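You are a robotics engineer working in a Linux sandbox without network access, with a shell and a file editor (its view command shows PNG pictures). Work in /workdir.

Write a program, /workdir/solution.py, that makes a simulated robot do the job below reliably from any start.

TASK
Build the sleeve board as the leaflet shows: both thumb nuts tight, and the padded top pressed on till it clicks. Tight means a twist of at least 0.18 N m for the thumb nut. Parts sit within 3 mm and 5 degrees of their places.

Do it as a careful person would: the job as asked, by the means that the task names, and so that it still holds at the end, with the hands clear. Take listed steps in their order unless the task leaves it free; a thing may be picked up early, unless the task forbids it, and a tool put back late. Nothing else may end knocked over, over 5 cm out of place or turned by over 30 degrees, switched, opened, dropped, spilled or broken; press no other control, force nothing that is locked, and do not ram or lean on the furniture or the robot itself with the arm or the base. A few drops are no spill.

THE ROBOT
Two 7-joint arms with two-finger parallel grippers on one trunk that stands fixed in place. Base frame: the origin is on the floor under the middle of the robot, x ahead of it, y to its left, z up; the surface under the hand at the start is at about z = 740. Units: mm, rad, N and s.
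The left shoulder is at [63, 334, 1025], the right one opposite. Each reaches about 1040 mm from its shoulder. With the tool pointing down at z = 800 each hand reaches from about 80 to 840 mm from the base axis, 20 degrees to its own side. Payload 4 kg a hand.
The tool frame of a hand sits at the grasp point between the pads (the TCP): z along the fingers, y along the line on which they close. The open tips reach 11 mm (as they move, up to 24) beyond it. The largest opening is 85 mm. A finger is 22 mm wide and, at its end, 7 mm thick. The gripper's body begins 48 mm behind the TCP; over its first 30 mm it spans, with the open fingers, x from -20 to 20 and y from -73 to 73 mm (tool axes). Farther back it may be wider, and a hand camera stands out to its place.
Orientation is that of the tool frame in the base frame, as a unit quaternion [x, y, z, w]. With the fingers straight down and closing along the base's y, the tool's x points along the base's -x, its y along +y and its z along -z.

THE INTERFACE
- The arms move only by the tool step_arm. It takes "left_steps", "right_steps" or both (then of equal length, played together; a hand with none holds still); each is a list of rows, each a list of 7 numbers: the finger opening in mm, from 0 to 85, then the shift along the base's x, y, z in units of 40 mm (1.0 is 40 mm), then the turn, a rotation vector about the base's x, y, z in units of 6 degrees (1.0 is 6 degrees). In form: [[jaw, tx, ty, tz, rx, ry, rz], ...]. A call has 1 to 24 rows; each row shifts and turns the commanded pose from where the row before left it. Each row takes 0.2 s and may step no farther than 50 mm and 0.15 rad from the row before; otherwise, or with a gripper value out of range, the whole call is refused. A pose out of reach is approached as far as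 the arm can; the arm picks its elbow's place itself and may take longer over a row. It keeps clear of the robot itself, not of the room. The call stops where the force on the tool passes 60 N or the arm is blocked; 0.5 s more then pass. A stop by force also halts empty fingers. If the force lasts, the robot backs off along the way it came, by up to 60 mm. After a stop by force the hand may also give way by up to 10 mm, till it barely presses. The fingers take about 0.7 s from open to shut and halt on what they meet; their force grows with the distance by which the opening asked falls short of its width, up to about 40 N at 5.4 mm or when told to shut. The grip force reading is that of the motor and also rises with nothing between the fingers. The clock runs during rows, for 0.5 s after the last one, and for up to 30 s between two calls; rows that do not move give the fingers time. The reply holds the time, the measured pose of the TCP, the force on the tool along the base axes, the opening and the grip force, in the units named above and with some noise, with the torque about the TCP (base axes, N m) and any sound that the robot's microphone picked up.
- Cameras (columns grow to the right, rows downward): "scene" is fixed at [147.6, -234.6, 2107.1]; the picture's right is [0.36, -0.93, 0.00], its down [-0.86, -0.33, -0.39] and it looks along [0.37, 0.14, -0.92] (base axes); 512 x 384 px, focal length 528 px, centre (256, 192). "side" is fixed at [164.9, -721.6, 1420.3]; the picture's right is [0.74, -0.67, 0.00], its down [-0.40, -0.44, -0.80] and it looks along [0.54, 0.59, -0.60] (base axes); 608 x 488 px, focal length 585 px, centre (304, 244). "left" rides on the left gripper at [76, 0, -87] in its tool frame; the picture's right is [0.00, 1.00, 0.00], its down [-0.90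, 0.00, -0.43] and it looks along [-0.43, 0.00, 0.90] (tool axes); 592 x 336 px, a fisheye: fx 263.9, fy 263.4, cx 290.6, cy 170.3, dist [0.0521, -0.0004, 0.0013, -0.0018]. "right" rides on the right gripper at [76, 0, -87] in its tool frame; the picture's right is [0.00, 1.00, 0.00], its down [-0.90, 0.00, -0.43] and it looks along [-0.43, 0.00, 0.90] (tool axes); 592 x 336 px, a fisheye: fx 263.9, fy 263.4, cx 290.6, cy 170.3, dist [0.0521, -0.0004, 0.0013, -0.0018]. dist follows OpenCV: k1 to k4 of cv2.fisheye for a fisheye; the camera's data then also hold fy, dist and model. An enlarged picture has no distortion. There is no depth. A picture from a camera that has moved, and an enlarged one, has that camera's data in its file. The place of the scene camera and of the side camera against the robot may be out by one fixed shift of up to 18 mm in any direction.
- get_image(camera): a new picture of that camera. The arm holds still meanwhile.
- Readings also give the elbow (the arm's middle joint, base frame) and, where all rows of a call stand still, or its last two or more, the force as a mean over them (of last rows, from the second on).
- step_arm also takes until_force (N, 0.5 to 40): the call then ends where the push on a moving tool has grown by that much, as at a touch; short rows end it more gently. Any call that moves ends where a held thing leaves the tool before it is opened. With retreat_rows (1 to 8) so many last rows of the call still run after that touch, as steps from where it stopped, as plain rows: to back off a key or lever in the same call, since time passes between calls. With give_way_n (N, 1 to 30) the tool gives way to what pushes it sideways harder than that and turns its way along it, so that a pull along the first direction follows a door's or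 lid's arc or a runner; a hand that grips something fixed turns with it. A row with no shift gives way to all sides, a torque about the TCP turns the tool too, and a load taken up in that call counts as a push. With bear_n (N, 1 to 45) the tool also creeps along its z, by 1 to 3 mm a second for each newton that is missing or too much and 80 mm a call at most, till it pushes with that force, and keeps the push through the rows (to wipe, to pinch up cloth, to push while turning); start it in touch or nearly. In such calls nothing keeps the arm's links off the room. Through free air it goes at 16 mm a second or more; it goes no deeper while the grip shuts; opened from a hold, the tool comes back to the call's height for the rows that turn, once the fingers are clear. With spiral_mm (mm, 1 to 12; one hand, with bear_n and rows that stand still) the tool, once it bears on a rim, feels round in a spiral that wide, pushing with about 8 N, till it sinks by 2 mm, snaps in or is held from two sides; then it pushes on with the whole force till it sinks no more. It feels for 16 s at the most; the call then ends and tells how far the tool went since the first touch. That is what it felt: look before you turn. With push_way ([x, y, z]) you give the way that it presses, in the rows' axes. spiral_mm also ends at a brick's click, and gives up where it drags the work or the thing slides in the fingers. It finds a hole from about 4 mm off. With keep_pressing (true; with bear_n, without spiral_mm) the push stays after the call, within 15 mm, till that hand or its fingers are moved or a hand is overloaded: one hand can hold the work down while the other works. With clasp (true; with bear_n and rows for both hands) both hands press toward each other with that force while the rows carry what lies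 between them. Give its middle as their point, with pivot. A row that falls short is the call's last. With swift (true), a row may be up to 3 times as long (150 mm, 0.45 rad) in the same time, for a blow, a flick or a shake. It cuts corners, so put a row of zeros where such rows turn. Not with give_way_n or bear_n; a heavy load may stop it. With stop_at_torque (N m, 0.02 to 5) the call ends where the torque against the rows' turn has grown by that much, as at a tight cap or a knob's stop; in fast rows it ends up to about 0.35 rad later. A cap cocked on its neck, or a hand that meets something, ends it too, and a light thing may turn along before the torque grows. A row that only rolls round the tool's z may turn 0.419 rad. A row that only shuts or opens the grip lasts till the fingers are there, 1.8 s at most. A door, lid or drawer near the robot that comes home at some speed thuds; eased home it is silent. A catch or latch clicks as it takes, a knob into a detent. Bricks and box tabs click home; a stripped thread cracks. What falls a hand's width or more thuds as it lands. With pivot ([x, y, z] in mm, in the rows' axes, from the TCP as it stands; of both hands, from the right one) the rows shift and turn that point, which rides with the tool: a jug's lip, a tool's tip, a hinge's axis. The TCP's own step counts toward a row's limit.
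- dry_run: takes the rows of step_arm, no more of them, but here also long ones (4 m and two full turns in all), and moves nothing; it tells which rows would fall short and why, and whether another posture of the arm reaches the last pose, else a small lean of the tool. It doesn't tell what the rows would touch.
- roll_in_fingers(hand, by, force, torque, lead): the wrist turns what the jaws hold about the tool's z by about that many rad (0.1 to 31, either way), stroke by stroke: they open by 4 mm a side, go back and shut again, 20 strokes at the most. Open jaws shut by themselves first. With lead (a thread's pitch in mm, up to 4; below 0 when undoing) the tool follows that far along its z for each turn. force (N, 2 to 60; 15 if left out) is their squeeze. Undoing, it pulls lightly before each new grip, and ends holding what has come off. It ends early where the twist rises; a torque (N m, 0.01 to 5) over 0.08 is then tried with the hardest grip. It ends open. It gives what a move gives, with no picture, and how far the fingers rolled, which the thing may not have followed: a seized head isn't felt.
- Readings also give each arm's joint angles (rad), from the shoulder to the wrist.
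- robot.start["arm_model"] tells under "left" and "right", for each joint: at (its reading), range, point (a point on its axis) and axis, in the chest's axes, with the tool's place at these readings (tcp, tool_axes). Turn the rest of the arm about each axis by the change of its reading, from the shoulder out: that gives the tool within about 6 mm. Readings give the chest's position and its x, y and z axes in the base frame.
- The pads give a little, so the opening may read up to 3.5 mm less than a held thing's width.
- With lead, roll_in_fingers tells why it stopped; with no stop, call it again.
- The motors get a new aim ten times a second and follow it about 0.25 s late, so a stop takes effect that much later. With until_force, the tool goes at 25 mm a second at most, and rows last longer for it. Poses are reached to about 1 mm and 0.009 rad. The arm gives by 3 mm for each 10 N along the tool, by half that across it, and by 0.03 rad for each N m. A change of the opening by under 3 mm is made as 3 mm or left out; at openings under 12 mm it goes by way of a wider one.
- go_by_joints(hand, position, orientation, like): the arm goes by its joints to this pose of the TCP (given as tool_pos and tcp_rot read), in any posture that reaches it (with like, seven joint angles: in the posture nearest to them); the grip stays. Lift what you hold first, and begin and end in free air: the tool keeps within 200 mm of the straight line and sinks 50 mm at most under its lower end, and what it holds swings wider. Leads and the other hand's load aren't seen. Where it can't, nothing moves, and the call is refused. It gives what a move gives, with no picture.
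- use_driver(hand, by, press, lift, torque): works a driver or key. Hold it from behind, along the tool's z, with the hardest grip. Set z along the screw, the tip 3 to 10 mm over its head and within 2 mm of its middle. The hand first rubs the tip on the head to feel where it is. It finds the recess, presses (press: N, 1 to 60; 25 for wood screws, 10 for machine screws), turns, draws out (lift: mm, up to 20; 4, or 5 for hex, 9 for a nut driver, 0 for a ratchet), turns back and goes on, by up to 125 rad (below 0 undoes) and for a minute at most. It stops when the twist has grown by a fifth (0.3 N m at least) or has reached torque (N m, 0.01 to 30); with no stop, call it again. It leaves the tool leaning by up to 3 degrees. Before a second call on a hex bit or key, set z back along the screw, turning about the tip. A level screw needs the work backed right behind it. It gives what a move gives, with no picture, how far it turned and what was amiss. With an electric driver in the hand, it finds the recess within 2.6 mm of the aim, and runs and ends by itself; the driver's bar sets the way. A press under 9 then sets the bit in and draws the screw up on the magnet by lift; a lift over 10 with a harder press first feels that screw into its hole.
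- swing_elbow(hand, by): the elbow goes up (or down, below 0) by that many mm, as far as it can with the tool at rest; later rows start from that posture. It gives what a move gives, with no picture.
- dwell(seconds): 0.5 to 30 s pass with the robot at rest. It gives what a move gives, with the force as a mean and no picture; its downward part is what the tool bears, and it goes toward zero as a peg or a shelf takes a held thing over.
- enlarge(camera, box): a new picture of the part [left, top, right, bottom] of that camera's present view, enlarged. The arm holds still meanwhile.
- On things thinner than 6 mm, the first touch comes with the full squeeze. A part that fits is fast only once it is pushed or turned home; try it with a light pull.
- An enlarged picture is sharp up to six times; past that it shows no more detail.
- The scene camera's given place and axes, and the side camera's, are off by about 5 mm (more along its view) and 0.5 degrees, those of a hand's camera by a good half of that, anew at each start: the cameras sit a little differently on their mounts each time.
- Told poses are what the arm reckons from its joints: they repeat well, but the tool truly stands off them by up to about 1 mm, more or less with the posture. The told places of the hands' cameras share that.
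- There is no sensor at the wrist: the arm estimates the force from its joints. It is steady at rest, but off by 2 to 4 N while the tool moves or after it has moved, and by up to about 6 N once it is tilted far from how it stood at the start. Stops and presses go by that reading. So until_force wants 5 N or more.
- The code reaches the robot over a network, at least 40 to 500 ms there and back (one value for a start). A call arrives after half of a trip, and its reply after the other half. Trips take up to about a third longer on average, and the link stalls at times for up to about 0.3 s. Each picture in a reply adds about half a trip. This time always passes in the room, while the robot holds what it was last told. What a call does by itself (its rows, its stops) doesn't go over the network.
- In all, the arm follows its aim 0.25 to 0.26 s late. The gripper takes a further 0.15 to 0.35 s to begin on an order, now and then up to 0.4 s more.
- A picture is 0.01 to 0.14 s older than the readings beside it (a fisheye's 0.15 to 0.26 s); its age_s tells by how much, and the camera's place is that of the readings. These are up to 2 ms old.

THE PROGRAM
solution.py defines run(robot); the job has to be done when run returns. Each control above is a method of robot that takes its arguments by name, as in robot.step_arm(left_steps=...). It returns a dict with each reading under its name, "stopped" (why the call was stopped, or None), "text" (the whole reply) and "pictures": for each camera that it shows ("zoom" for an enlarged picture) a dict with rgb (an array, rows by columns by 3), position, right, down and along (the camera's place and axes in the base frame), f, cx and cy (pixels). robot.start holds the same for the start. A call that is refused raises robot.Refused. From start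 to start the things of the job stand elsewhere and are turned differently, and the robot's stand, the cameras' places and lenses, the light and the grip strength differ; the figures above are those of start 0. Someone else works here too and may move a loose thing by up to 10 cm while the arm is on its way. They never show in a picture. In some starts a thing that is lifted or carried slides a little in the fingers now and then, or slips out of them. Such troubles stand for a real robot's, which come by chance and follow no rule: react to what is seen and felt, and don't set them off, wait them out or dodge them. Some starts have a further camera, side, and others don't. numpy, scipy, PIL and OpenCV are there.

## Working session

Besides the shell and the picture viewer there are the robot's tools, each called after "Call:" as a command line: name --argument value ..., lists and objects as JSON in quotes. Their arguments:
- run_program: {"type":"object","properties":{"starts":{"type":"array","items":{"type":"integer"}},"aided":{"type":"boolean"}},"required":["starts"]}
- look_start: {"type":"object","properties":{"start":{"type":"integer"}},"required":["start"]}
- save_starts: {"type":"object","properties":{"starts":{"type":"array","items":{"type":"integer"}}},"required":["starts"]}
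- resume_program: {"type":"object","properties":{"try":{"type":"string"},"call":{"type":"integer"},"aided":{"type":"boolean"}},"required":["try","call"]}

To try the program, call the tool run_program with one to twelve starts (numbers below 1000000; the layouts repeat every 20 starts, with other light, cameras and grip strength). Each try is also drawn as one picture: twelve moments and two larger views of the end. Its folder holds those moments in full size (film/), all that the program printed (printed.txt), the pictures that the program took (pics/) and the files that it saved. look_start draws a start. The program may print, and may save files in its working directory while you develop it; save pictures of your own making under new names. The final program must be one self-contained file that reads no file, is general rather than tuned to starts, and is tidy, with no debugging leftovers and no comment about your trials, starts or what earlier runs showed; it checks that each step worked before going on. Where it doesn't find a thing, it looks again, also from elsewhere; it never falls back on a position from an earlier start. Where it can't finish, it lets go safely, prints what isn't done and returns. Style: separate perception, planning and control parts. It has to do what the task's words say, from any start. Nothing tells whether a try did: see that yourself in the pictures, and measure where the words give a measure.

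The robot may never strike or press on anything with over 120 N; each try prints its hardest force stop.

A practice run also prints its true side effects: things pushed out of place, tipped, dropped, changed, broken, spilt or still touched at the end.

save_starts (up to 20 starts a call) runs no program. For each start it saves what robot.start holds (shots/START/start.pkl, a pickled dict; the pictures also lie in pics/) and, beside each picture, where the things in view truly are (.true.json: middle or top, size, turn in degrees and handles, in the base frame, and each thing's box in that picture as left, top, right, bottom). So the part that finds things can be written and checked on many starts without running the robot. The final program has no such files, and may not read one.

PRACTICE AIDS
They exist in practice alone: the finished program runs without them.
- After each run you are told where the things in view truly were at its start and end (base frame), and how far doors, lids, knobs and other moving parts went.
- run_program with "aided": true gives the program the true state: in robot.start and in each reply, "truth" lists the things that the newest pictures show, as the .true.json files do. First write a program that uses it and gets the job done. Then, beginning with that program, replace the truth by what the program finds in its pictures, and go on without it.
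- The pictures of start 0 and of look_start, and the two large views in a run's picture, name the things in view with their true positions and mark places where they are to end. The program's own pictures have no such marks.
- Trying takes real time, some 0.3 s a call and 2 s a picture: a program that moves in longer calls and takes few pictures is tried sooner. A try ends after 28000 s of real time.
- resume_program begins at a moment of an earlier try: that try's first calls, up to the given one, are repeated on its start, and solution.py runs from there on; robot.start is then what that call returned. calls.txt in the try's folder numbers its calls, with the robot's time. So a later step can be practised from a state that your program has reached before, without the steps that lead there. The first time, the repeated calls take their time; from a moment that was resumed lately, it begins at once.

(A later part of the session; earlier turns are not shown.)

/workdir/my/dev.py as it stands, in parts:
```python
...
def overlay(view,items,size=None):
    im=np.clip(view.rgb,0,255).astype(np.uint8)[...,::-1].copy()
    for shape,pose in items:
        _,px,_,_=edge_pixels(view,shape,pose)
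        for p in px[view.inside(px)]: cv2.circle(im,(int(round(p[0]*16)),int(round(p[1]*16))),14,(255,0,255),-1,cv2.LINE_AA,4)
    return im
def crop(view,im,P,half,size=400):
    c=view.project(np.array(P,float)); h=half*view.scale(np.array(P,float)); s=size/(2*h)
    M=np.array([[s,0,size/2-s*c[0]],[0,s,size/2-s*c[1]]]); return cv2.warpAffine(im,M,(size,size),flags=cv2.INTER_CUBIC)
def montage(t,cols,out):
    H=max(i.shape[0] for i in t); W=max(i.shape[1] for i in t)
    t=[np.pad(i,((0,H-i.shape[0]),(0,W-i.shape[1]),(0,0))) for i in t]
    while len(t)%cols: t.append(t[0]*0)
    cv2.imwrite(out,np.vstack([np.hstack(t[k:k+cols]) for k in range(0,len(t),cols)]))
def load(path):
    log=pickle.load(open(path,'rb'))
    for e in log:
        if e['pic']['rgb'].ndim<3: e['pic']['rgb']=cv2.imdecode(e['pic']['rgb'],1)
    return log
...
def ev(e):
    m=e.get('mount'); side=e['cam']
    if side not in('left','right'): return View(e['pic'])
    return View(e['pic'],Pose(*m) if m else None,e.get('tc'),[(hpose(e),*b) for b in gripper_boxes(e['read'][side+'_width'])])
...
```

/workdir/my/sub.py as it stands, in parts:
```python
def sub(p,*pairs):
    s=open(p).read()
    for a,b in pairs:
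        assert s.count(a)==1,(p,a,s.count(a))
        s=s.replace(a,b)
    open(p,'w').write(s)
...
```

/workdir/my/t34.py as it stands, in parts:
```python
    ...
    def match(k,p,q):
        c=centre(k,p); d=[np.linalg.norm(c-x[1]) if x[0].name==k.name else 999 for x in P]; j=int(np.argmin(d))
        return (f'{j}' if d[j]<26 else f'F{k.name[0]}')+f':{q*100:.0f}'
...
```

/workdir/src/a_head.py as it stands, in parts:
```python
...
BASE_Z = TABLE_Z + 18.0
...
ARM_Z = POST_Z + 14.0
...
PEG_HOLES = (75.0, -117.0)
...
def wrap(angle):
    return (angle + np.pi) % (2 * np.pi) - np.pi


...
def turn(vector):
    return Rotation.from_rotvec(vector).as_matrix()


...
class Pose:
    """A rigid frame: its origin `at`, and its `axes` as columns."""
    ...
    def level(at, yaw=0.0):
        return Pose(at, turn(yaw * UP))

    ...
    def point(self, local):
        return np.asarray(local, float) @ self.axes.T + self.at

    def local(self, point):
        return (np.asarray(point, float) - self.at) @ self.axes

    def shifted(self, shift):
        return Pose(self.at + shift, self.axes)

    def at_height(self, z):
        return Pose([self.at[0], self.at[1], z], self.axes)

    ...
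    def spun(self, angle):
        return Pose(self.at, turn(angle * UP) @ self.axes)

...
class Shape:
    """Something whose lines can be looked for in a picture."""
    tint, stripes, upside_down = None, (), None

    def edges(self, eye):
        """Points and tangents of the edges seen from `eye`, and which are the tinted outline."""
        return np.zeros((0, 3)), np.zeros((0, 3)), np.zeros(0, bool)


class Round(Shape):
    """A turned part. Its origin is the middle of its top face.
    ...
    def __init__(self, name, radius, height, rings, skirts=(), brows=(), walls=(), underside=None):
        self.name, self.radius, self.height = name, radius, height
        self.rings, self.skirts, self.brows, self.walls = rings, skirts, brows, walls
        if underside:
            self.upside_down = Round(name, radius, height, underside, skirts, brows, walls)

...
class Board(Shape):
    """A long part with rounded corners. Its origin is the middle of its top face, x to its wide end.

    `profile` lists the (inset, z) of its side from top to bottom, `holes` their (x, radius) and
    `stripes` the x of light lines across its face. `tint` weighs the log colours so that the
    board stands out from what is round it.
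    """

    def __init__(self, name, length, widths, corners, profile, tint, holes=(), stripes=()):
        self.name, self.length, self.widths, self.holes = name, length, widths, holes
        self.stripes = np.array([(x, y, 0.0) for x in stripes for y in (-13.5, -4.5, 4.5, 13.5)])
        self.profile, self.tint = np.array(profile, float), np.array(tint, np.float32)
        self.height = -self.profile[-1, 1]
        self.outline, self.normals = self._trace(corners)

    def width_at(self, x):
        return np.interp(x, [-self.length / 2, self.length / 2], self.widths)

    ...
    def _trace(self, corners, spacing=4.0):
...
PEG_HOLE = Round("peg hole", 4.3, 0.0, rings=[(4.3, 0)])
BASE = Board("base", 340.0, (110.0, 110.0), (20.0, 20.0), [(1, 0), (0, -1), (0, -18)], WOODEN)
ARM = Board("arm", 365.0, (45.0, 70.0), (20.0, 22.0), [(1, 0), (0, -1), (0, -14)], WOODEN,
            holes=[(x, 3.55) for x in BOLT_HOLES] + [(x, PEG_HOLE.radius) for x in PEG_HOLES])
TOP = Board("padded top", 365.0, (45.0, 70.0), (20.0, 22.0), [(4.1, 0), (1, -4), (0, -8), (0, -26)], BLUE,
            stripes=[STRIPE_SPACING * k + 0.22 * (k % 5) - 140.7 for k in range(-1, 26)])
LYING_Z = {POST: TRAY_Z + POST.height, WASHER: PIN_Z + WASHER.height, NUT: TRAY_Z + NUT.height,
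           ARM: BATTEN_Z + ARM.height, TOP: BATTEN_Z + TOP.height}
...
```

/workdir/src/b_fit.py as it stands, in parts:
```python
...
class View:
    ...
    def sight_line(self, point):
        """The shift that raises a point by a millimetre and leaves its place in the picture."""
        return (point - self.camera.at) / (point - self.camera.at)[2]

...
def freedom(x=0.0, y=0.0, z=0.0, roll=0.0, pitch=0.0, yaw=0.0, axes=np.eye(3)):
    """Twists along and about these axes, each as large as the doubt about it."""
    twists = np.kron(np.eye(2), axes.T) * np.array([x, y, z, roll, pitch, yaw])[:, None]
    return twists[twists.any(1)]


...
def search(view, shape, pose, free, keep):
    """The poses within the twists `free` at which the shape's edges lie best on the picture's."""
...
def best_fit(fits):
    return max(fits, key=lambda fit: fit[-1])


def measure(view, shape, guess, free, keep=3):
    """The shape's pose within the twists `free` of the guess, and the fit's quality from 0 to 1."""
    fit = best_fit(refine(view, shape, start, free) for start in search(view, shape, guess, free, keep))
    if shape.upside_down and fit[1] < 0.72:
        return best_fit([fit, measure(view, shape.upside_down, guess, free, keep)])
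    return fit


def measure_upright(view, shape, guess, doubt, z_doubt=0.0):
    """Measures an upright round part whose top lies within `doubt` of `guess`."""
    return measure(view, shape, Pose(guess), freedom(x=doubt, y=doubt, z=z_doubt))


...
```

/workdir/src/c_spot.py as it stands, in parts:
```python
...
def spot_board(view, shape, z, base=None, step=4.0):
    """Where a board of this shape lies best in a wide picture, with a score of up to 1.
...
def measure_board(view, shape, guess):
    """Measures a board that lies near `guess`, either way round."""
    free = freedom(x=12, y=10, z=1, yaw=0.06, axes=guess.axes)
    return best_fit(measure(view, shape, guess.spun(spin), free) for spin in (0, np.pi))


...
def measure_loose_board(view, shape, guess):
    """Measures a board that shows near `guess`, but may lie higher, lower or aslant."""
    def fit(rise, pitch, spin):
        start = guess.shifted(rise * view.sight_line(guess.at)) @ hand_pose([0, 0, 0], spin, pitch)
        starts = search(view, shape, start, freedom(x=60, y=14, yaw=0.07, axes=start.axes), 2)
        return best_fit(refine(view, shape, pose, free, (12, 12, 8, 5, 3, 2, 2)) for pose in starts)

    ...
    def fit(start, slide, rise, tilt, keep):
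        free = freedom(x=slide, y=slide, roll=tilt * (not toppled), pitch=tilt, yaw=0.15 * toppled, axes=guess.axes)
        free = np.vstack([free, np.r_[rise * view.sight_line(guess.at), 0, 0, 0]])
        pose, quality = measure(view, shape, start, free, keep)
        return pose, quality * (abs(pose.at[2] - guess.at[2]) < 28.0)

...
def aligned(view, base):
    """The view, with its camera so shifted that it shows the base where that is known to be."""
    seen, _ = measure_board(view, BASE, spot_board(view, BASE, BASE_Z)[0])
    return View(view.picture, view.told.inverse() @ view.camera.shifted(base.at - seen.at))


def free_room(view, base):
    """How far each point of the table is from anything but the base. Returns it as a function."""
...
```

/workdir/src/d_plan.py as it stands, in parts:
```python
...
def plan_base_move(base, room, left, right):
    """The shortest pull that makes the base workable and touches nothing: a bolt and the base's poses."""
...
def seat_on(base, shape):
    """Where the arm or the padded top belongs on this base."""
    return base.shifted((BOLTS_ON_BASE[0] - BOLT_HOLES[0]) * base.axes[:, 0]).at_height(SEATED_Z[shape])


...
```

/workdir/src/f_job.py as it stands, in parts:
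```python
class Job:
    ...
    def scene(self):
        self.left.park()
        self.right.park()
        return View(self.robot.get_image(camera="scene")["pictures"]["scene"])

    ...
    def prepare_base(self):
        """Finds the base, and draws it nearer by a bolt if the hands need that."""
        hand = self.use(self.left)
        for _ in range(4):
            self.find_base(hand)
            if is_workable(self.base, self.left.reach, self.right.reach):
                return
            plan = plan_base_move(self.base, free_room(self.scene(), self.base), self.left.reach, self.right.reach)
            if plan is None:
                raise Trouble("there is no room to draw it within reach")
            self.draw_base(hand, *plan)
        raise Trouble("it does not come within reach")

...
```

```bash
cd /workdir && cat my/build.sh; echo ----; cat my/trace.py; echo ----; cat my/x_drop.py; echo ----; cat my/tr.sh; echo ----; cat my/ev.sh; echo ----; cat my/sub.py; echo ---; cat my/dev.py; echo ---; cat my/show.py; echo ---; cat my/t38.py; echo ---; cat my/t30.py; ls runs | tail -30
```

```text
#!/bin/sh
# usage: build.sh [extra dev files]; "final" builds without tracing
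cd /workdir
if [ "$1" = final ]; then cat src/[a-f]_*.py > solution.py; else cat src/[a-f]_*.py "$@" my/trace.py > solution.py; fi
python3 -c "import solution" && python3 -m pyflakes solution.py 2>/dev/null; rm -rf __pycache__
----


# ---- dev tracing
import pickle as _pk, time as _time, sys as _sys
_ARM={'left': {'at': [-0.5702, 0.62832, -1.2802, 1.55718, 0.6072, 1.41319, 2.38656], 'range': [[-3.05433, 3.05433], [-2.19911, 2.19911], [-3.05433, 3.05433], [0.03491, 2.53073], [-3.05433, 3.05433], [-2.04204, 2.04204], [-3.05433, 3.05433]], 'point': [[60.0, 330.0, -128.4], [57.1, 334.5, 0.0], [157.7, 406.6, 170.2], [258.7, 469.2, 344.0], [405.3, 323.8, 314.8], [481.4, 252.0, 298.1], [481.2, 252.0, 130.6]], 'axis': [[0.0, 0.0, -1.0], [-0.5398, 0.8418, 0.0], [0.4947, 0.3172, 0.8091], [0.4978, 0.6596, -0.5631], [0.7189, -0.677, -0.1575], [0.6856, 0.728, 0.0005], [0.0, 0.0007, -1.0]], 'slides': [False, False, False, False, False, False, False], 'tcp': [481.2, 252.1, -11.4], 'tool_axes': [[-1.0, 0.0005, 0.0], [0.0005, 1.0, 0.0007], [0.0, 0.0007, -1.0]]}, 'right': {'at': [0.03875, 0.58975, -0.64525, 1.30359, 0.34627, 1.36188, 2.46598], 'range': [[-3.05433, 3.05433], [-2.19911, 2.19911], [-3.05433, 3.05433], [0.03491, 2.53073], [-3.05433, 3.05433], [-2.04204, 2.04204], [-3.05433, 3.05433]], 'point': [[60.0, -330.0, -128.4], [60.2, -335.4, 0.0], [177.4, -337.2, 174.8], [290.9, -327.7, 351.8], [446.8, -195.6, 310.3], [527.6, -130.8, 288.2], [527.0, -130.5, 120.7]], 'axis': [[0.0, 0.0, 1.0], [-0.0388, 0.9992, 0.0], [-0.5557, -0.0216, -0.8311], [-0.5304, 0.779, 0.3344], [-0.7642, -0.6101, 0.2092], [-0.6235, 0.7818, 0.0027], [0.0031, -0.001, 1.0]], 'slides': [False, False, False, False, False, False, False], 'tcp': [526.6, -130.4, -21.3], 'tool_axes': [[-1.0, 0.0024, 0.0031], [0.0025,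 1.0, 0.001], [-0.0031, 0.001, -1.0]]}}
_LOG=[]; _JOB=[None]
def _stack():
    f=_sys._getframe(2); o=[]
    while f:
        if type(f.f_locals.get('self')).__name__=='Job' and f.f_code.co_name not in('attempt','build','<genexpr>'): o.append(f.f_code.co_name)
        f=f.f_back
    return '<'.join(o[:2])
class _Traced:
    def __init__(s,r):
        s._r=r; s.start=dict(r.start); s.Refused=r.Refused; s.n=0; s.last=r.start; s.tag=''; s.tt={}
        if 'left' not in s.start.get('pictures',{}):
            s.start=dict(r.dwell(seconds=0.5)); s.start['arm_model']=r.start.get('arm_model',_ARM); s.start['pictures']={c:r.get_image(camera=c)['pictures'][c] for c in('left','right')}
    def __getattr__(s,name):
        f=getattr(s._r,name)
        def g(**kw):
            t0=_time.time(); r=f(**kw); s.n+=1; dt=_time.time()-t0; s.tt[name]=s.tt.get(name,0)+dt; tag=_stack()
            if 'time' in r:
                s.last=r
                h=kw.get('hand') or ('left' if 'left_steps' in kw else 'right' if 'right_steps' in kw else getattr(s,'h','left')); s.h=h
                o=' '.join(f'{k[:5]}={v}' for k,v in kw.items() if not k.endswith('_steps') and k!='hand')
                extra={k:v for k,v in r.items() if k not in s.start and 'joints allow' not in k and k!='truth' and 'mean force' not in k and not k.startswith('stopped')}
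                st=str(r['stopped'] or '').replace('the force on the tool changed by as much as was asked','TOUCH').split('; the commanded')[0]
                print(f"  #{s.n} {r['time']} ({dt:.0f}s) {tag} {name[:4]} {h[0]} {o} {r[h+'_tool_pos']} F{r[h+'_ft_force']} Tz{r[h+'_wrist_torque'][2]} w{r[h+'_width']} j{r[h+'_joint angles'][6]:.2f}",extra or '',st)
            for c,p in r.get('pictures',{}).items():
                q=dict(p); q['rgb']=cv2.imencode('.png',p['rgb'])[1]; J=_JOB[0]; H=getattr(J,kw.get('camera',''),None) if kw.get('camera') in('left','right') else None
                pp=lambda x:None if x is None else (x.at.copy(),x.axes.copy())
                _LOG.append(dict(n=s.n,tag=tag,cam=kw.get('camera'),pic=q,read={k:v for k,v in s.last.items() if k not in('pictures','arm_model','truth')},
                    truth=r.get('truth'),mount=pp(H.mount) if H else None,held=pp(H.held) if H and H.load else None,load=H.load.name if H and H.load else None,tc=H.table_colour if H else None,base=pp(J.base)))
                print(f"  #{s.n} pic {kw.get('camera')} ({dt:.0f}s) {tag}")
            return r
        return g
def _fmt(x):
    if isinstance(x,Pose): return f'{x.at} r{np.round(np.degrees(Rotation.from_matrix(x.axes).as_rotvec()),2)}'
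    if isinstance(x,(Round,Board)): return x.name
    if isinstance(x,(tuple,list)): return '('+' '.join(_fmt(y) for y in x)+')'
    if isinstance(x,float): return '%.2f'%x
    return str(x).replace('\n','') if isinstance(x,(np.ndarray,str,int,bool,np.bool_,type(None))) else ''
_depth=[0]
def _watch(name):
    f=globals()[name]
    def g(*a,**k):
        _depth[0]+=1
        try: r=f(*a,**k)
        finally: _depth[0]-=1
        if _depth[0]==0: print('     =',name,[x.name for x in a if isinstance(x,(Round,Board))],_fmt(r))
        return r
    globals()[name]=g
for _n in _WATCH if '_WATCH' in globals() else 'refine measure_mounted_arm measure_upright measure_board measure_held identify spot_board spot_small_parts solve_mount plan_base_move free_room measure_loose_board has_entered'.split():
    if _n in globals(): _watch(_n)
_init=Job.__init__
def _i(s,r): _JOB[0]=s; _init(s,r)
Job.__init__=_i
_run=run
def run(robot):
    _so=_sys.stdout; _sys.stdout=open('trace.txt','w',buffering=1)
    try: _run2(robot)
    finally:
        _sys.stdout.close(); _sys.stdout=_so
        print(''.join(l[:160].rstrip()+'\n' for l in open('trace.txt') if not l.startswith('  ')),end='')
def _run2(robot):
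    np.set_printoptions(precision=2,suppress=True,linewidth=2000)
    T=_Traced(robot); t0=_time.time()
    try: _run(T)
    finally:
        _pk.dump(_LOG,open('log.pkl','wb')); print('real',round(_time.time()-t0),{k:round(v) for k,v in T.tt.items()})
----

# ---- dev: drop things and picture how they land
def things(robot, cam="scene"):
    r = robot.get_image(camera=cam)
    t = r["truth"]
    return t["things"] if isinstance(t, dict) else t

def drop_on_way(hand, goal, frac, jaw):
    rows = hand._rows([goal], 35.0)
    k = int(frac * len(rows))
    for row in rows[k:]:
        row[0] = jaw
    hand.load = None; hand.jaw = jaw
    hand.play(rows + [hand._row()] * 3)
    hand.aim = hand.pose

def run(robot):
    rng = np.random.default_rng(int(robot.start["left_tool_pos"][0] * 10 + robot.start["pictures"]["scene"]["position"][2] * 10))
    job = Job(robot)
    job.survey()
    job.find_base(job.left)
    hand = job.left
    def small(shape, mode):
        job.fetch_round(hand, shape)
        src = hand.pose
        if mode == "lift":
            drop_on_way(hand, hand.reach.nearest(src.shifted(140 * UP)), rng.uniform(0.0, 0.6), hand.width + 14)
        elif mode == "carry":
            hand.rise(hand.clear_z)
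            b = job.bolt(rng.integers(2))
            drop_on_way(hand, hand.reach.nearest(hand_pose(np.r_[b[:2], hand.clear_z], hand.reach.easy_yaw(b))), rng.uniform(0.1, 0.85), hand.width + 14)
        else:
            p = src.at + rng.uniform(0.3, 0.9) * (job.base.at - src.at) + [-rng.uniform(0, 60), 0, 0]
            spin = rng.choice([0, 0.7, -0.7, 1.4, -1.4])
            hand.hover(p, None, spin)
            goal = hand_pose(np.r_[p[:2], hand.aim.at[2] + 20], hand_yaw(hand.aim), np.radians(72))
            print("lean", np.round(p), spin)
            hand.move(goal, settle=True)
            print("  joints", hand.reading["left_joint angles"], hand.reading["left_elbow"], np.degrees(np.linalg.norm(turn_between(hand.pose.axes, goal.axes))))
            robot.get_image(camera="scene")
            if "side" in robot.start["pictures"]: robot.get_image(camera="side")
            hand.release()
            hand.move(hand_pose(hand.aim.at, hand_yaw(hand.aim)))
    for shape, mode in ((POST, "carry"), (POST, "lie"), (NUT, "carry"), (NUT, "lie"), (WASHER, "lift"), (WASHER, rng.choice(["lift", "carry"]))):
        job.attempt(f"{shape.name} {mode}", partial(small, shape, mode))
    job.scene()
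    T = [t for t in things(robot) if t["name"] in ("wooden post", "washer", "thumb nut")]
    for t in T:
        print("landed", t["name"], t["centre"], t["yaw"], t["tilt"])
    def look(t):
        c = np.array(t["centre"], float)
        job.look_for_small_parts(hand, c[:2] + rng.uniform(-90, 90, 2))
        for spin in (0.0, 1.5):
            hand.hover(c + rng.uniform(-5, 5, 3), 60.0, spin)
            hand.close_up(c, 60.0 if "post" in t["name"] else 30.0)
    for t in T:
        if t["centre"][2] > 700:
            job.attempt("look", partial(look, t))
    hand = job.use(job.right)
    def board(shape):
        job.fetch_board(hand, shape, job.find_board(hand, shape))
        seat = seat_on(job.base, shape)
        goal = hand.reach.nearest((seat @ hand.held.inverse()).at_height(hand.clear_z + 5))
        drop_on_way(hand, goal, rng.uniform(0.0, 0.85), 80.0)
        job.scene()
        t = [t for t in things(robot) if shape.name in t["name"]][0]
        print("landed", t["name"], t["centre"], t["yaw"], t["tilt"])
        c = np.array(t["centre"], float)
        job.look_down_on(hand, c)
        hand.overview()
        job.picture_board(hand, Pose.level(c, np.radians(t["yaw"])))
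    for shape in (ARM, TOP):
        job.attempt(shape.name, partial(board, shape))
----
#!/bin/sh
# tr.sh RUN from to : compact trace between call numbers
awk -v a=$2 -v b=$3 '{ if (match($0,/^  #[0-9]+/)) n=substr($0,4,RLENGTH-3)+0; if (n>=a && n<=b) print }' runs/$1/trace.txt | sed -E 's/ \([0-9]+s\)//; s/r\[0\. 0\. 0\.\] //; s/ +/ /g; s/stopped in row ([0-9]+) \((left|right) hand\)://; s/, /,/g; s/ Tz[-0-9.]+//; s/ step / /' | cut -c1-${4:-170}
----
#!/bin/sh
for r in runs/$1*; do echo "== $r"; awk '{ if (match($0,/^  #[0-9]+/)) {n=substr($0,4,RLENGTH-3); if (match($0,/heard.: .[a-z, ]+/)) print n": "substr($0,RSTART,RLENGTH)} else if ($0 !~ /^ / && $0 !~ /^real/) print n": "$0 }' $r/trace.txt | cut -c1-120; done
----
def sub(p,*pairs):
    s=open(p).read()
    for a,b in pairs:
        assert s.count(a)==1,(p,a,s.count(a))
        s=s.replace(a,b)
    open(p,'w').write(s)
def between(p,a,b,new):
    s=open(p).read(); i=s.index(a); j=s.index(b,i); open(p,'w').write(s[:i]+new+s[j:])
---
import pickle,glob,sys,time
for f in sorted(glob.glob('/workdir/src/[a-e]_*.py')): exec(compile(open(f).read(),f,'exec'))
np.set_printoptions(precision=3,suppress=True,linewidth=200)
def overlay(view,items,size=None):
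    im=np.clip(view.rgb,0,255).astype(np.uint8)[...,::-1].copy()
    for shape,pose in items:
        _,px,_,_=edge_pixels(view,shape,pose)
        for p in px[view.inside(px)]: cv2.circle(im,(int(round(p[0]*16)),int(round(p[1]*16))),14,(255,0,255),-1,cv2.LINE_AA,4)
    return im
def crop(view,im,P,half,size=400):
    c=view.project(np.array(P,float)); h=half*view.scale(np.array(P,float)); s=size/(2*h)
    M=np.array([[s,0,size/2-s*c[0]],[0,s,size/2-s*c[1]]]); return cv2.warpAffine(im,M,(size,size),flags=cv2.INTER_CUBIC)
def montage(t,cols,out):
    H=max(i.shape[0] for i in t); W=max(i.shape[1] for i in t)
    t=[np.pad(i,((0,H-i.shape[0]),(0,W-i.shape[1]),(0,0))) for i in t]
    while len(t)%cols: t.append(t[0]*0)
    cv2.imwrite(out,np.vstack([np.hstack(t[k:k+cols]) for k in range(0,len(t),cols)]))
def load(path):
    log=pickle.load(open(path,'rb'))
    for e in log:
        if e['pic']['rgb'].ndim<3: e['pic']['rgb']=cv2.imdecode(e['pic']['rgb'],1)
    return log
def hpose(e,side=None):
    side=side or e['cam']; r=e['read']
    return Pose(r[side+'_tool_pos'],Rotation.from_quat(r[side+'_tcp_rot']).as_matrix()@TOOL_IN_HAND)
def ev(e):
    m=e.get('mount'); side=e['cam']
    if side not in('left','right'): return View(e['pic'])
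    return View(e['pic'],Pose(*m) if m else None,e.get('tc'),[(hpose(e),*b) for b in gripper_boxes(e['read'][side+'_width'])])
import json
def truth(s):
    seen={}
    for f in glob.glob(f'shots/{s%20}/pics/*.true.json'):
        for th in json.load(open(f))['things']: seen.setdefault(th['name'],{})[tuple(th['centre'])]=th
    return {k:list(v.values()) for k,v in seen.items()}
---
exec(open('my/dev.py').read())
# usage: show.py run size cols tagsubstr|index...
log=load(glob.glob(f'runs/{sys.argv[1]}*/log.pkl')[0]); size=int(sys.argv[2]); cols=int(sys.argv[3]); T=[]
for i,e in enumerate(log):
    if any((a.isdigit() and int(a)==e['n']) or ('-' in a and a.replace('-','').isdigit() and int(a.split('-')[0])<=e['n']<=int(a.split('-')[1])) or (not a[0].isdigit() and a in e['tag']) for a in sys.argv[4:]):
        im=e['pic']['rgb'][...,::-1].copy(); s=size/max(im.shape[:2]); im=cv2.resize(im,None,fx=s,fy=s,interpolation=cv2.INTER_AREA)
        cv2.putText(im,f"#{e['n']} {e['tag']}",(3,14),0,0.45,(0,255,255),1); T.append(im)
montage(T,cols,'my/a.png')
---
exec(open('my/dev.py').read())
import re
T=[]
for r in sorted(glob.glob('runs/014*')):
    L=open(r+'/trace.txt').read().split('\n'); log=load(r+'/log.pkl')
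    for i,l in enumerate(L):
        m=re.search(r"measure_loose_board \['arm'\] \(\[(.*?)\] r\[(.*?)\] ([0-9.]+)",l)
        if m:
            n=int(re.match(r'  #(\d+)',L[i-1])[1]); e=[e for e in log if e['n']==n][0]; v=ev(e)
            p=Pose([float(x) for x in m[1].split()],turn(np.radians([float(x) for x in m[2].split()])))
            p,q=refine(v,ARM,Pose.level(p.at+v.sight_line(p.at)*(774-p.at[2]),p.yaw),freedom(x=5,y=5,yaw=0.02))
            pts,nrm,gaps,con=compare(v,ARM,p,4); loc=p.local(pts); g=gaps/v.scale(p.at)
            edge=np.abs(ARM.outside(p,pts))<9
            grp={'wide':edge&(loc[:,0]>180),'nar':edge&(loc[:,0]<-178)}
            for s,nm in((1,'+'),(-1,'-')):
                for a,b in((-160,-60),(-50,50),(60,160)): grp[f'{nm}{a}']=edge&(loc[:,1]*s>0)&(loc[:,0]>a)&(loc[:,0]<b)
            print(r[-4:],m[3],f'{q:.2f} sc{v.scale(p.at):.1f} eye',p.local(v.camera.at).round(),' '.join(f'{k}:{np.median(g[x]):.1f}' for k,x in grp.items() if x.any()))
            if len(T)<8 and float(m[3])<0.7:
                im=overlay(v,[(ARM,p)]); T+=[crop(v,im,p.point([x,0,0]),42,340) for x in(-150,-50,50,150)]
montage(T,4,'my/a.png')
---
exec(open('my/dev.py').read())
for run in sorted(glob.glob('runs/01[23]*')):
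  L=load(run+'/log.pkl'); on=False; k=0
  for i,e in enumerate(L):
    if e['load']=='arm': on=True
    if on and e['tag']=='picture_board<find_base':
      k+=1
      if k>2: continue
      view=ev(e); wood,_=spot_board(ev(L[i-1]),BASE,BASE_Z); last=seat_on(Pose(*e['base']),ARM)
      free = freedom(x=30, y=18, z=1, yaw=0.16, axes=wood.axes)
      guesses = [wood.shifted(x * wood.axes[:, 0]).at_height(ARM_Z) for x in (-60, 0, 60)]
      fits = [measure(view, ARM, guess.spun(spin), free, 2) for guess in guesses for spin in (0, np.pi)]+[measure_loose_board(view, ARM, last)]
      R=[(np.linalg.norm((p.at-last.at)[:2])<9 and abs(wrap(p.yaw-last.yaw))<.2,q,[measure_upright(view,PEG_HOLE,p.point([x,0,0]),2.0)[1] for x in PEG_HOLES]) for p,q in fits]
      f=lambda R:np.round(max(([q]+h for _,q,h in R),key=sum,default=[]),2)
      print(run[-4:],e['n'],'true(search)',f([r for r in R[:-1] if r[0]]),'last',f(R[-1:]),'false',f([r for r in R if not r[0]]))
013_start1103
013_start1104
013_start1106
013_start1107
013_start1108
013_start1109
013_start1110
013_start1111
013_start1112
013_start1114
014_start1201
014_start1202
014_start1203
014_start1205
014_start1209
014_start1212
014_start1213
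014_start1214
014_start1215
014_start1216
014_start1217
014_start1219
015_start2000
015_start2003
015_start2006
015_start2009
015_start2012
015_start2015
015_start2018
015_start2019
```

```bash
cd /workdir && cp -r src src_015pre && python3 - <<'E'
exec(open('my/sub.py').read())
sub('src/f_job.py',
 ("            plan = plan_base_move(self.base, free_room(self.scene(), self.base), self.left.reach, self.right.reach)\n",
  "            room = free_room(aligned(self.scene(), self.base), self.base)\n            plan = plan_base_move(self.base, room, self.left.reach, self.right.reach)\n"))
sub('src/a_head.py',
 ('''    """Something whose lines can be looked for in a picture."""
    tint, stripes, upside_down = None, (), None
''','''    """Something whose lines can be looked for in a picture. It may have an `other_look` with other lines."""
    tint, stripes, other_look = None, (), None
'''),
 ("            self.upside_down = Round(","            self.other_look = Round("),
 ('''    board stands out from what is round it.
    """
''','''    board stands out from what is round it. With its side in the shade it shows only its face.
    """
'''),
 ('''        self.outline, self.normals = self._trace(corners)
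''','''        self.outline, self.normals = self._trace(corners)
        if len(profile) > 2:
            self.other_look = Board(name, length, widths, corners, profile[:2], tint, holes, stripes)
'''))
sub('src/b_fit.py',
 ('''    if shape.upside_down and fit[1] < 0.72:
        return best_fit([fit, measure(view, shape.upside_down, guess, free, keep)])
''','''    if shape.other_look and fit[1] < 0.72:
        return best_fit([fit, measure(view, shape.other_look, guess, free, keep)])
'''))
E
cat > my/t39.py <<'E'
exec(open('my/dev.py').read())
import re
for r in sorted(glob.glob('runs/014*')):
    L=open(r+'/trace.txt').read().split('\n'); log=load(r+'/log.pkl')
    for i,l in enumerate(L):
        m=re.search(r"(measure_loose_board|measure_board) \['(.*?)'\] \(\[(.*?)\] r\[(.*?)\] ([0-9.]+)",l)
        if m:
            n=int(re.match(r'  #(\d+)',L[i-1])[1]); e=[e for e in log if e['n']==n][0]; v=ev(e)
            S={'arm':ARM,'base':BASE,'padded top':TOP}[m[2]]
            p=Pose([float(x) for x in m[3].split()],turn(np.radians([float(x) for x in m[4].split()])))
            z=LYING_Z.get(S,BASE_Z)
            g=Pose.level(p.at+v.sight_line(p.at)*(z-p.at[2]),p.yaw)
            free = freedom(x=12, y=10, z=1, yaw=0.06, axes=g.axes)
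            o=S.other_look; S.other_look=None
            a=measure(v,S,g,free); S.other_look=o; b=measure(v,o,g,free)
            print(r[-4:],m[2][:4],m[5],f'full {a[1]:.2f} z{a[0].at[2]:.1f} face {b[1]:.2f} z{b[0].at[2]:.1f}','d',a[0].local(b[0].at).round(1),'eye',p.local(v.camera.at).round())
E
python3 my/t39.py
```

```text
1201 base 0.99 full 0.99 z758.5 face 0.98 z758.3 d [-0.1 -0.3 -0.3] eye [-42. 111. 383.]
1201 base 0.99 full 0.99 z758.5 face 0.90 z758.3 d [-0.  -0.2 -0.2] eye [-50. 108. 383.]
1201 base 0.99 full 0.99 z758.4 face 0.91 z758.2 d [ 0.   0.2 -0.2] eye [  49. -109.  382.]
1201 base 0.94 full 0.94 z758.3 face 0.87 z758.1 d [ 0.   0.2 -0.2] eye [  50. -109.  384.]
1201 base 0.94 full 0.94 z758.4 face 0.85 z758.2 d [-0.  -0.2 -0.2] eye [-51. 107. 383.]
1201 base 0.94 full 0.94 z758.5 face 0.85 z758.3 d [ 0.   0.2 -0.2] eye [  50. -108.  384.]
1201 base 1.00 full 1.00 z759.4 face 1.00 z759.4 d [0. 0. 0.] eye [-128.  -33.  379.]
1201 arm 0.65 full 0.65 z774.3 face 0.67 z774.4 d [0.  0.1 0.1] eye [ 42. 121. 364.]
1201 padd 0.79 full 0.79 z786.7 face 0.77 z786.7 d [0.  0.1 0.1] eye [ 59. 108. 353.]
1202 base 0.89 full 0.89 z758.7 face 0.93 z759.2 d [ 0.  -0.4  0.5] eye [-60. -94. 372.]
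1202 base 0.74 full 0.74 z753.5 face 0.92 z758.5 d [4.3 2.4 5. ] eye [-79. 107. 382.]
1202 arm 0.78 full 0.78 z774.6 face 0.65 z774.5 d [ 0.  -0.1 -0. ] eye [ 41. 134. 361.]
1202 padd 0.82 full 0.82 z786.5 face 0.78 z786.5 d [0.  0.1 0.1] eye [ 44. 124. 350.]
1203 base 0.97 full 0.97 z757.5 face 1.00 z758.5 d [ 0.2 -0.6  1. ] eye [-61. -78. 381.]
1203 base 0.96 full 0.96 z757.4 face 0.83 z762.6 d [-1.9 -3.8  5.1] eye [  22. -132.  377.]
1203 arm 0.95 full 0.95 z773.4 face 0.72 z773.6 d [0.  0.1 0.2] eye [ 32. 133. 361.]
1203 padd 0.80 full 0.80 z786.0 face 0.87 z786.1 d [0.  0.2 0.1] eye [ 46. 127. 348.]
1205 base 0.78 full 0.80 z754.6 face 0.97 z758.9 d [-5.3  2.6  4.3] eye [ 26. 121. 384.]
1205 base 0.86 full 0.86 z754.3 face 0.98 z758.9 d [-2.7 -2.8  4.6] eye [ -40. -118.  384.]
1205 base 1.00 full 1.00 z758.1 face 1.00 z758.7 d [0.1 0.4 0.7] eye [-95.  68. 375.]
1205 arm 0.92 full 0.92 z773.8 face 0.71 z773.8 d [ 0. -0.  0.] eye [ 93. 112. 359.]
1205 padd 0.79 full 0.79 z785.8 face 0.85 z786.1 d [0.1 0.2 0.2] eye [111.  97. 347.]
1209 base 1.00 full 1.00 z758.8 face 1.00 z758.8 d [0. 0. 0.] eye [124. -21. 374.]
1209 base 0.95 full 0.95 z758.4 face 0.88 z762.5 d [-1.1  2.2  4.1] eye [ 52. 102. 383.]
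1209 arm 0.74 full 0.74 z774.3 face 0.85 z774.3 d [ 0. -0. -0.] eye [-30.  98. 366.]
1209 padd 0.83 full 0.83 z786.6 face 0.90 z786.8 d [-0.   0.2  0.2] eye [-14.  97. 356.]
1212 base 1.00 full 1.00 z758.6 face 0.92 z758.4 d [ 0.   0.1 -0.1] eye [  24. -132.  386.]
1212 base 0.99 full 0.99 z758.5 face 0.94 z758.4 d [ 0.   0.1 -0.1] eye [  23. -133.  385.]
1212 base 1.00 full 1.00 z758.5 face 1.00 z758.5 d [0. 0. 0.] eye [-125.  -18.  377.]
1212 arm 0.88 full 0.88 z773.9 face 0.77 z774.1 d [-0.   0.2  0.2] eye [ -1. 115. 360.]
1212 padd 0.80 full 0.80 z786.3 face 0.86 z786.3 d [-0.   0.1  0. ] eye [ 12. 109. 348.]
1213 base 1.00 full 1.00 z758.5 face 1.00 z759.2 d [-0.  -0.4  0.7] eye [110. -67. 380.]
1213 base 0.81 full 0.82 z758.8 face 1.00 z758.3 d [-0.  -0.3 -0.5] eye [-88.  87. 381.]
1213 base 0.96 full 0.96 z758.4 face 0.96 z758.4 d [0. 0. 0.] eye [-104.    4.  380.]
1213 arm 0.71 full 0.71 z774.2 face 0.70 z774.2 d [ 0. -0. -0.] eye [ 15. 100. 364.]
1213 padd 0.77 full 0.77 z786.3 face 0.77 z786.4 d [-0.   0.1  0.1] eye [ 31.  92. 353.]
1214 base 1.00 full 1.00 z759.5 face 1.00 z759.2 d [-0.   0.2 -0.3] eye [  76. -103.  373.]
1214 base 1.00 full 1.00 z759.2 face 1.00 z759.0 d [ 0.   0.2 -0.2] eye [  62. -110.  372.]
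1214 base 0.96 full 0.96 z759.4 face 0.96 z759.4 d [0. 0. 0.] eye [ 93. -28. 378.]
1214 arm 0.65 full 0.65 z774.5 face 0.82 z774.9 d [0.  0.2 0.4] eye [ 35.  95. 363.]
1214 padd 0.12 full 0.15 z786.0 face 0.15 z786.0 d [-0.1  0.9  0. ] eye [-82.  21. 262.]
1214 padd 0.82 full 0.82 z786.7 face 0.76 z786.7 d [0. 0. 0.] eye [ 56.  84. 350.]
1215 base 1.00 full 1.00 z759.0 face 1.00 z759.0 d [0. 0. 0.] eye [112.  44. 384.]
1215 base 1.00 full 1.00 z759.2 face 1.00 z759.2 d [0. 0. 0.] eye [110.  15. 381.]
1215 base 0.81 full 0.81 z758.1 face 0.90 z758.2 d [-0.   0.   0.1] eye [ 76.  79. 377.]
1215 arm 0.94 full 0.94 z773.5 face 0.77 z773.6 d [0.  0.1 0.1] eye [ 24. 111. 362.]
1215 padd 0.84 full 0.84 z785.9 face 0.89 z786.0 d [0.  0.1 0.1] eye [ 45.  99. 348.]
1216 base 0.97 full 0.97 z759.0 face 1.00 z759.0 d [-0.   0.   0.1] eye [-22. 118. 377.]
1216 base 0.95 full 0.95 z759.2 face 0.95 z759.2 d [0. 0. 0.] eye [-82.  55. 379.]
1216 arm 0.71 full 0.71 z774.7 face 0.78 z774.8 d [0.  0.1 0.1] eye [ 12. 104. 363.]
1216 padd 0.85 full 0.85 z786.6 face 0.80 z786.7 d [-0.   0.1  0.1] eye [ 32. 100. 351.]
1217 base 0.82 full 0.82 z754.0 face 0.97 z758.4 d [-3.6 -1.7  4.4] eye [-95. -88. 381.]
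1217 base 0.88 full 0.88 z757.7 face 1.00 z758.5 d [ 0.2 -0.4  0.9] eye [-98. -76. 377.]
1217 base 0.85 full 0.83 z754.3 face 0.98 z758.6 d [ 2.8 -2.4  4.3] eye [  56. -107.  380.]
1217 arm 0.67 full 0.67 z774.4 face 0.72 z774.6 d [-0.   0.1  0.2] eye [ 28. 101. 360.]
1217 padd 0.87 full 0.87 z786.4 face 0.79 z786.5 d [-0.   0.1  0.2] eye [ 49.  88. 348.]
1219 base 0.84 full 0.85 z753.9 face 0.98 z759.4 d [-3.9 -2.5  5.4] eye [ -76. -104.  381.]
1219 base 0.87 full 0.87 z754.1 face 0.95 z757.5 d [1.1 1.5 3.3] eye [-57.  87. 382.]
1219 arm 0.77 full 0.77 z773.1 face 0.73 z773.1 d [0. 0. 0.] eye [ 57. 101. 363.]
```

```bash
cd /workdir && python3 - <<'E'
exec(open('my/sub.py').read())
sub('src/b_fit.py',("    if shape.other_look and fit[1] < 0.72:","    if shape.other_look and fit[1] < (0.92 if isinstance(shape, Board) else 0.72):"))
E
cat > my/t30.py <<'E'
exec(open('my/dev.py').read())
for run in sorted(glob.glob('runs/01[34]*'))[int(sys.argv[1])::2]:
  L=load(run+'/log.pkl'); on=False; k=0
  for i,e in enumerate(L):
    if e['load']=='arm': on=True
    if on and e['tag']=='picture_board<find_base':
      k+=1
      if k>2: continue
      t0=time.process_time()
      view=ev(e); wood,_=spot_board(ev(L[i-1]),BASE,BASE_Z); last=seat_on(Pose(*e['base']),ARM)
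      free = freedom(x=30, y=18, z=1, yaw=0.16, axes=wood.axes)
      guesses = [wood.shifted(x * wood.axes[:, 0]).at_height(ARM_Z) for x in (-60, 0, 60)]
      fits = [measure(view, ARM, guess.spun(spin), free, 2) for guess in guesses for spin in (0, np.pi)]+[measure_loose_board(view, ARM, last)]
      R=[(np.linalg.norm((p.at-last.at)[:2])<9 and abs(wrap(p.yaw-last.yaw))<.2,q,[measure_upright(view,PEG_HOLE,p.point([x,0,0]),2.0)[1] for x in PEG_HOLES]) for p,q in fits]
      f=lambda R:np.round(max(([q]+h for _,q,h in R),key=lambda r:2*r[0]+min(r[1:]),default=[]),2)
      print(run[-4:],e['n'],'true(search)',f([r for r in R[:-1] if r[0]]),'last',f(R[-1:]),'false',f([r for r in R if not r[0]]),f'{time.process_time()-t0:.0f}s')
E
export OMP_NUM_THREADS=1; (python3 my/t30.py 0 > /tmp/a0 & python3 my/t30.py 1 > /tmp/a1; wait); sort /tmp/a0 /tmp/a1
```

```text
1100 227 true(search) [0.8 1.  1. ] last [0.8 1.  1. ] false [0.53 0.22 0.12] 7s
1101 134 true(search) [0.24 0.34 0.62] last [0.58 1.   1.  ] false [0.23 0.56 0.28] 7s
1101 255 true(search) [0.38 1.   1.  ] last [0.49 1.   1.  ] false [0.22 1.   0.22] 7s
1103 117 true(search) [0.79 1.   1.  ] last [0.79 1.   1.  ] false [0.33 1.   0.59] 6s
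1103 177 true(search) [0.68 0.97 0.91] last [0.68 0.97 0.91] false [0.38 0.25 0.62] 7s
1104 183 true(search) [0.56 1.   1.  ] last [0.56 1.   1.  ] false [0.25 0.28 0.19] 6s
1104 260 true(search) [0.64 0.91 0.78] last [0.64 0.91 0.78] false [0.38 0.5  0.53] 6s
1106 244 true(search) [0.63 1.   1.  ] last [0.63 1.   1.  ] false [0.4  0.16 0.75] 7s
1107 227 true(search) [0.83 0.88 1.  ] last [0.84 0.88 1.  ] false [0.54 0.72 0.22] 3s
1108 224 true(search) [0.44 1.   0.91] last [0.57 0.16 0.  ] false [0.16 0.91 1.  ] 8s
1108 227 true(search) [0.4 1.  1. ] last [0.54 0.22 0.  ] false [0.54 0.22 0.  ] 7s
1109 118 true(search) [0.46 0.88 0.72] last [0.76 0.78 0.75] false [0.28 0.38 0.41] 6s
1109 236 true(search) [0.63 1.   0.84] last [0.63 1.   0.84] false [0.42 0.22 1.  ] 6s
1110 323 true(search) [0.57 1.   1.  ] last [0.57 1.   1.  ] false [0.28 1.   0.38] 8s
1111 242 true(search) [0.6  0.75 1.  ] last [0.6  0.75 1.  ] false [0.41 0.19 0.56] 7s
1112 133 true(search) [0.29 0.19 0.66] last [0.58 1.   1.  ] false [0.21 1.   0.25] 7s
1112 145 true(search) [0.58 1.   1.  ] last [0.58 1.   1.  ] false [0.28 0.12 0.34] 7s
1114 155 true(search) [] last [0.52 0.22 0.  ] false [0.52 0.22 0.  ] 7s
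1114 169 true(search) [] last [0.51 1.   1.  ] false [0.36 0.28 0.31] 7s
1201 342 true(search) [0.66 1.   1.  ] last [0.66 1.   1.  ] false [0.36 0.78 0.22] 6s
1201 390 true(search) [0.51 1.   0.69] last [0.51 1.   0.69] false [0.36 1.   0.  ] 7s
1202 239 true(search) [0.76 0.72 1.  ] last [0.78 0.94 1.  ] false [0.6  0.31 0.38] 6s
1203 239 true(search) [0.82 1.   1.  ] last [0.82 1.   1.  ] false [0.46 0.   0.12] 3s
1205 267 true(search) [0.6 1.  1. ] last [0.6 1.  1. ] false [0.2 1.  1. ] 7s
1209 245 true(search) [0.66 1.   0.88] last [0.67 1.   0.88] false [0.38 0.5  0.19] 6s
1212 254 true(search) [0.48 0.81 1.  ] last [0.46 0.81 1.  ] false [0.25 1.   0.28] 7s
1213 258 true(search) [0.5 1.  1. ] last [0.5 1.  1. ] false [0.3  0.03 0.  ] 7s
1214 256 true(search) [0.39 0.66 0.22] last [0.5  0.25 0.  ] false [0.5  0.25 0.  ] 7s
1214 259 true(search) [0.41 0.66 1.  ] last [0.66 0.19 0.  ] false [0.66 0.19 0.  ] 7s
1215 254 true(search) [0.68 1.   0.94] last [0.67 1.   0.94] false [0.5  0.28 0.31] 6s
1216 247 true(search) [0.53 1.   1.  ] last [0.53 1.   1.  ] false [0.29 1.   1.  ] 7s
1217 267 true(search) [0.59 1.   0.62] last [0.6  1.   0.62] false [0.15 0.62 1.  ] 7s
1219 217 true(search) [0.6  0.84 0.94] last [0.6  0.88 0.94] false [0.32 0.47 0.5 ] 6s
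1219 254 true(search) [0.61 1.   0.94] last [0.61 1.   0.94] false [0.33 0.53 0.5 ] 6s
```

```bash
cd /workdir && cat > my/t40.py <<'E'
exec(open('my/dev.py').read())
T=[]
for run,ns in (('014_start1214',(256,259)),('013_start1108',(224,227)),('013_start1114',(155,169))):
  L=load('runs/'+run+'/log.pkl')
  for i,e in enumerate(L):
    if e['n'] in ns:
      view=ev(e); wood,_=spot_board(ev(L[i-1]),BASE,BASE_Z); last=seat_on(Pose(*e['base']),ARM)
      p,q=measure_board(view,ARM,last); h=[measure_upright(view,PEG_HOLE,p.point([x,0,0]),2.0)[1] for x in PEG_HOLES]
      H=[measure_upright(view,PEG_HOLE,p.point([x,0,0]),8.0) for x in PEG_HOLES]
      print(run,e['n'],last.local(p.at),q,h,[(p.local(a.at).round(1),b) for a,b in H])
      im=overlay(view,[(ARM,p)]); T.append(crop(view,im,p.at,200,600))
montage(T,3,'my/a.png')
E
python3 my/t40.py
```

```text
014_start1214 256 [ 0.003 -5.803  0.496] 0.38636363636363635 [0.65625, 0.21875] [(array([74.7,  3.8,  0. ]), 0.8125), (array([-117.2,   12.6,    0. ]), 1.0)]
014_start1214 259 [-0.853  1.699  0.967] 0.4099616858237548 [0.65625, 1.0] [(array([74.9, -0.1,  0. ]), 0.8125), (array([-117. ,    0.1,    0. ]), 1.0)]
013_start1108 224 [ 0.552  1.781 -0.619] 0.4349442379182156 [1.0, 0.90625] [(array([75.4, -0.3,  0. ]), 1.0), (array([-117.3,   -0.3,    0. ]), 0.90625)]
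013_start1108 227 [0.214 1.926 0.712] 0.39759036144578314 [1.0, 1.0] [(array([74.6, -0.2,  0. ]), 1.0), (array([-117. ,   -0.1,    0. ]), 1.0)]
013_start1114 155 [ 3.815 -6.471  0.106] 0.34600760456273766 [1.0, 0.25] [(array([75.9,  2.5,  0. ]), 1.0), (array([-119.4,   11.2,    0. ]), 0.9375)]
013_start1114 169 [ 3.755 -6.281  0.155] 0.34980988593155893 [1.0, 0.21875] [(array([76.2,  2.2,  0. ]), 1.0), (array([-119.2,   11. ,    0. ]), 0.875)]
```

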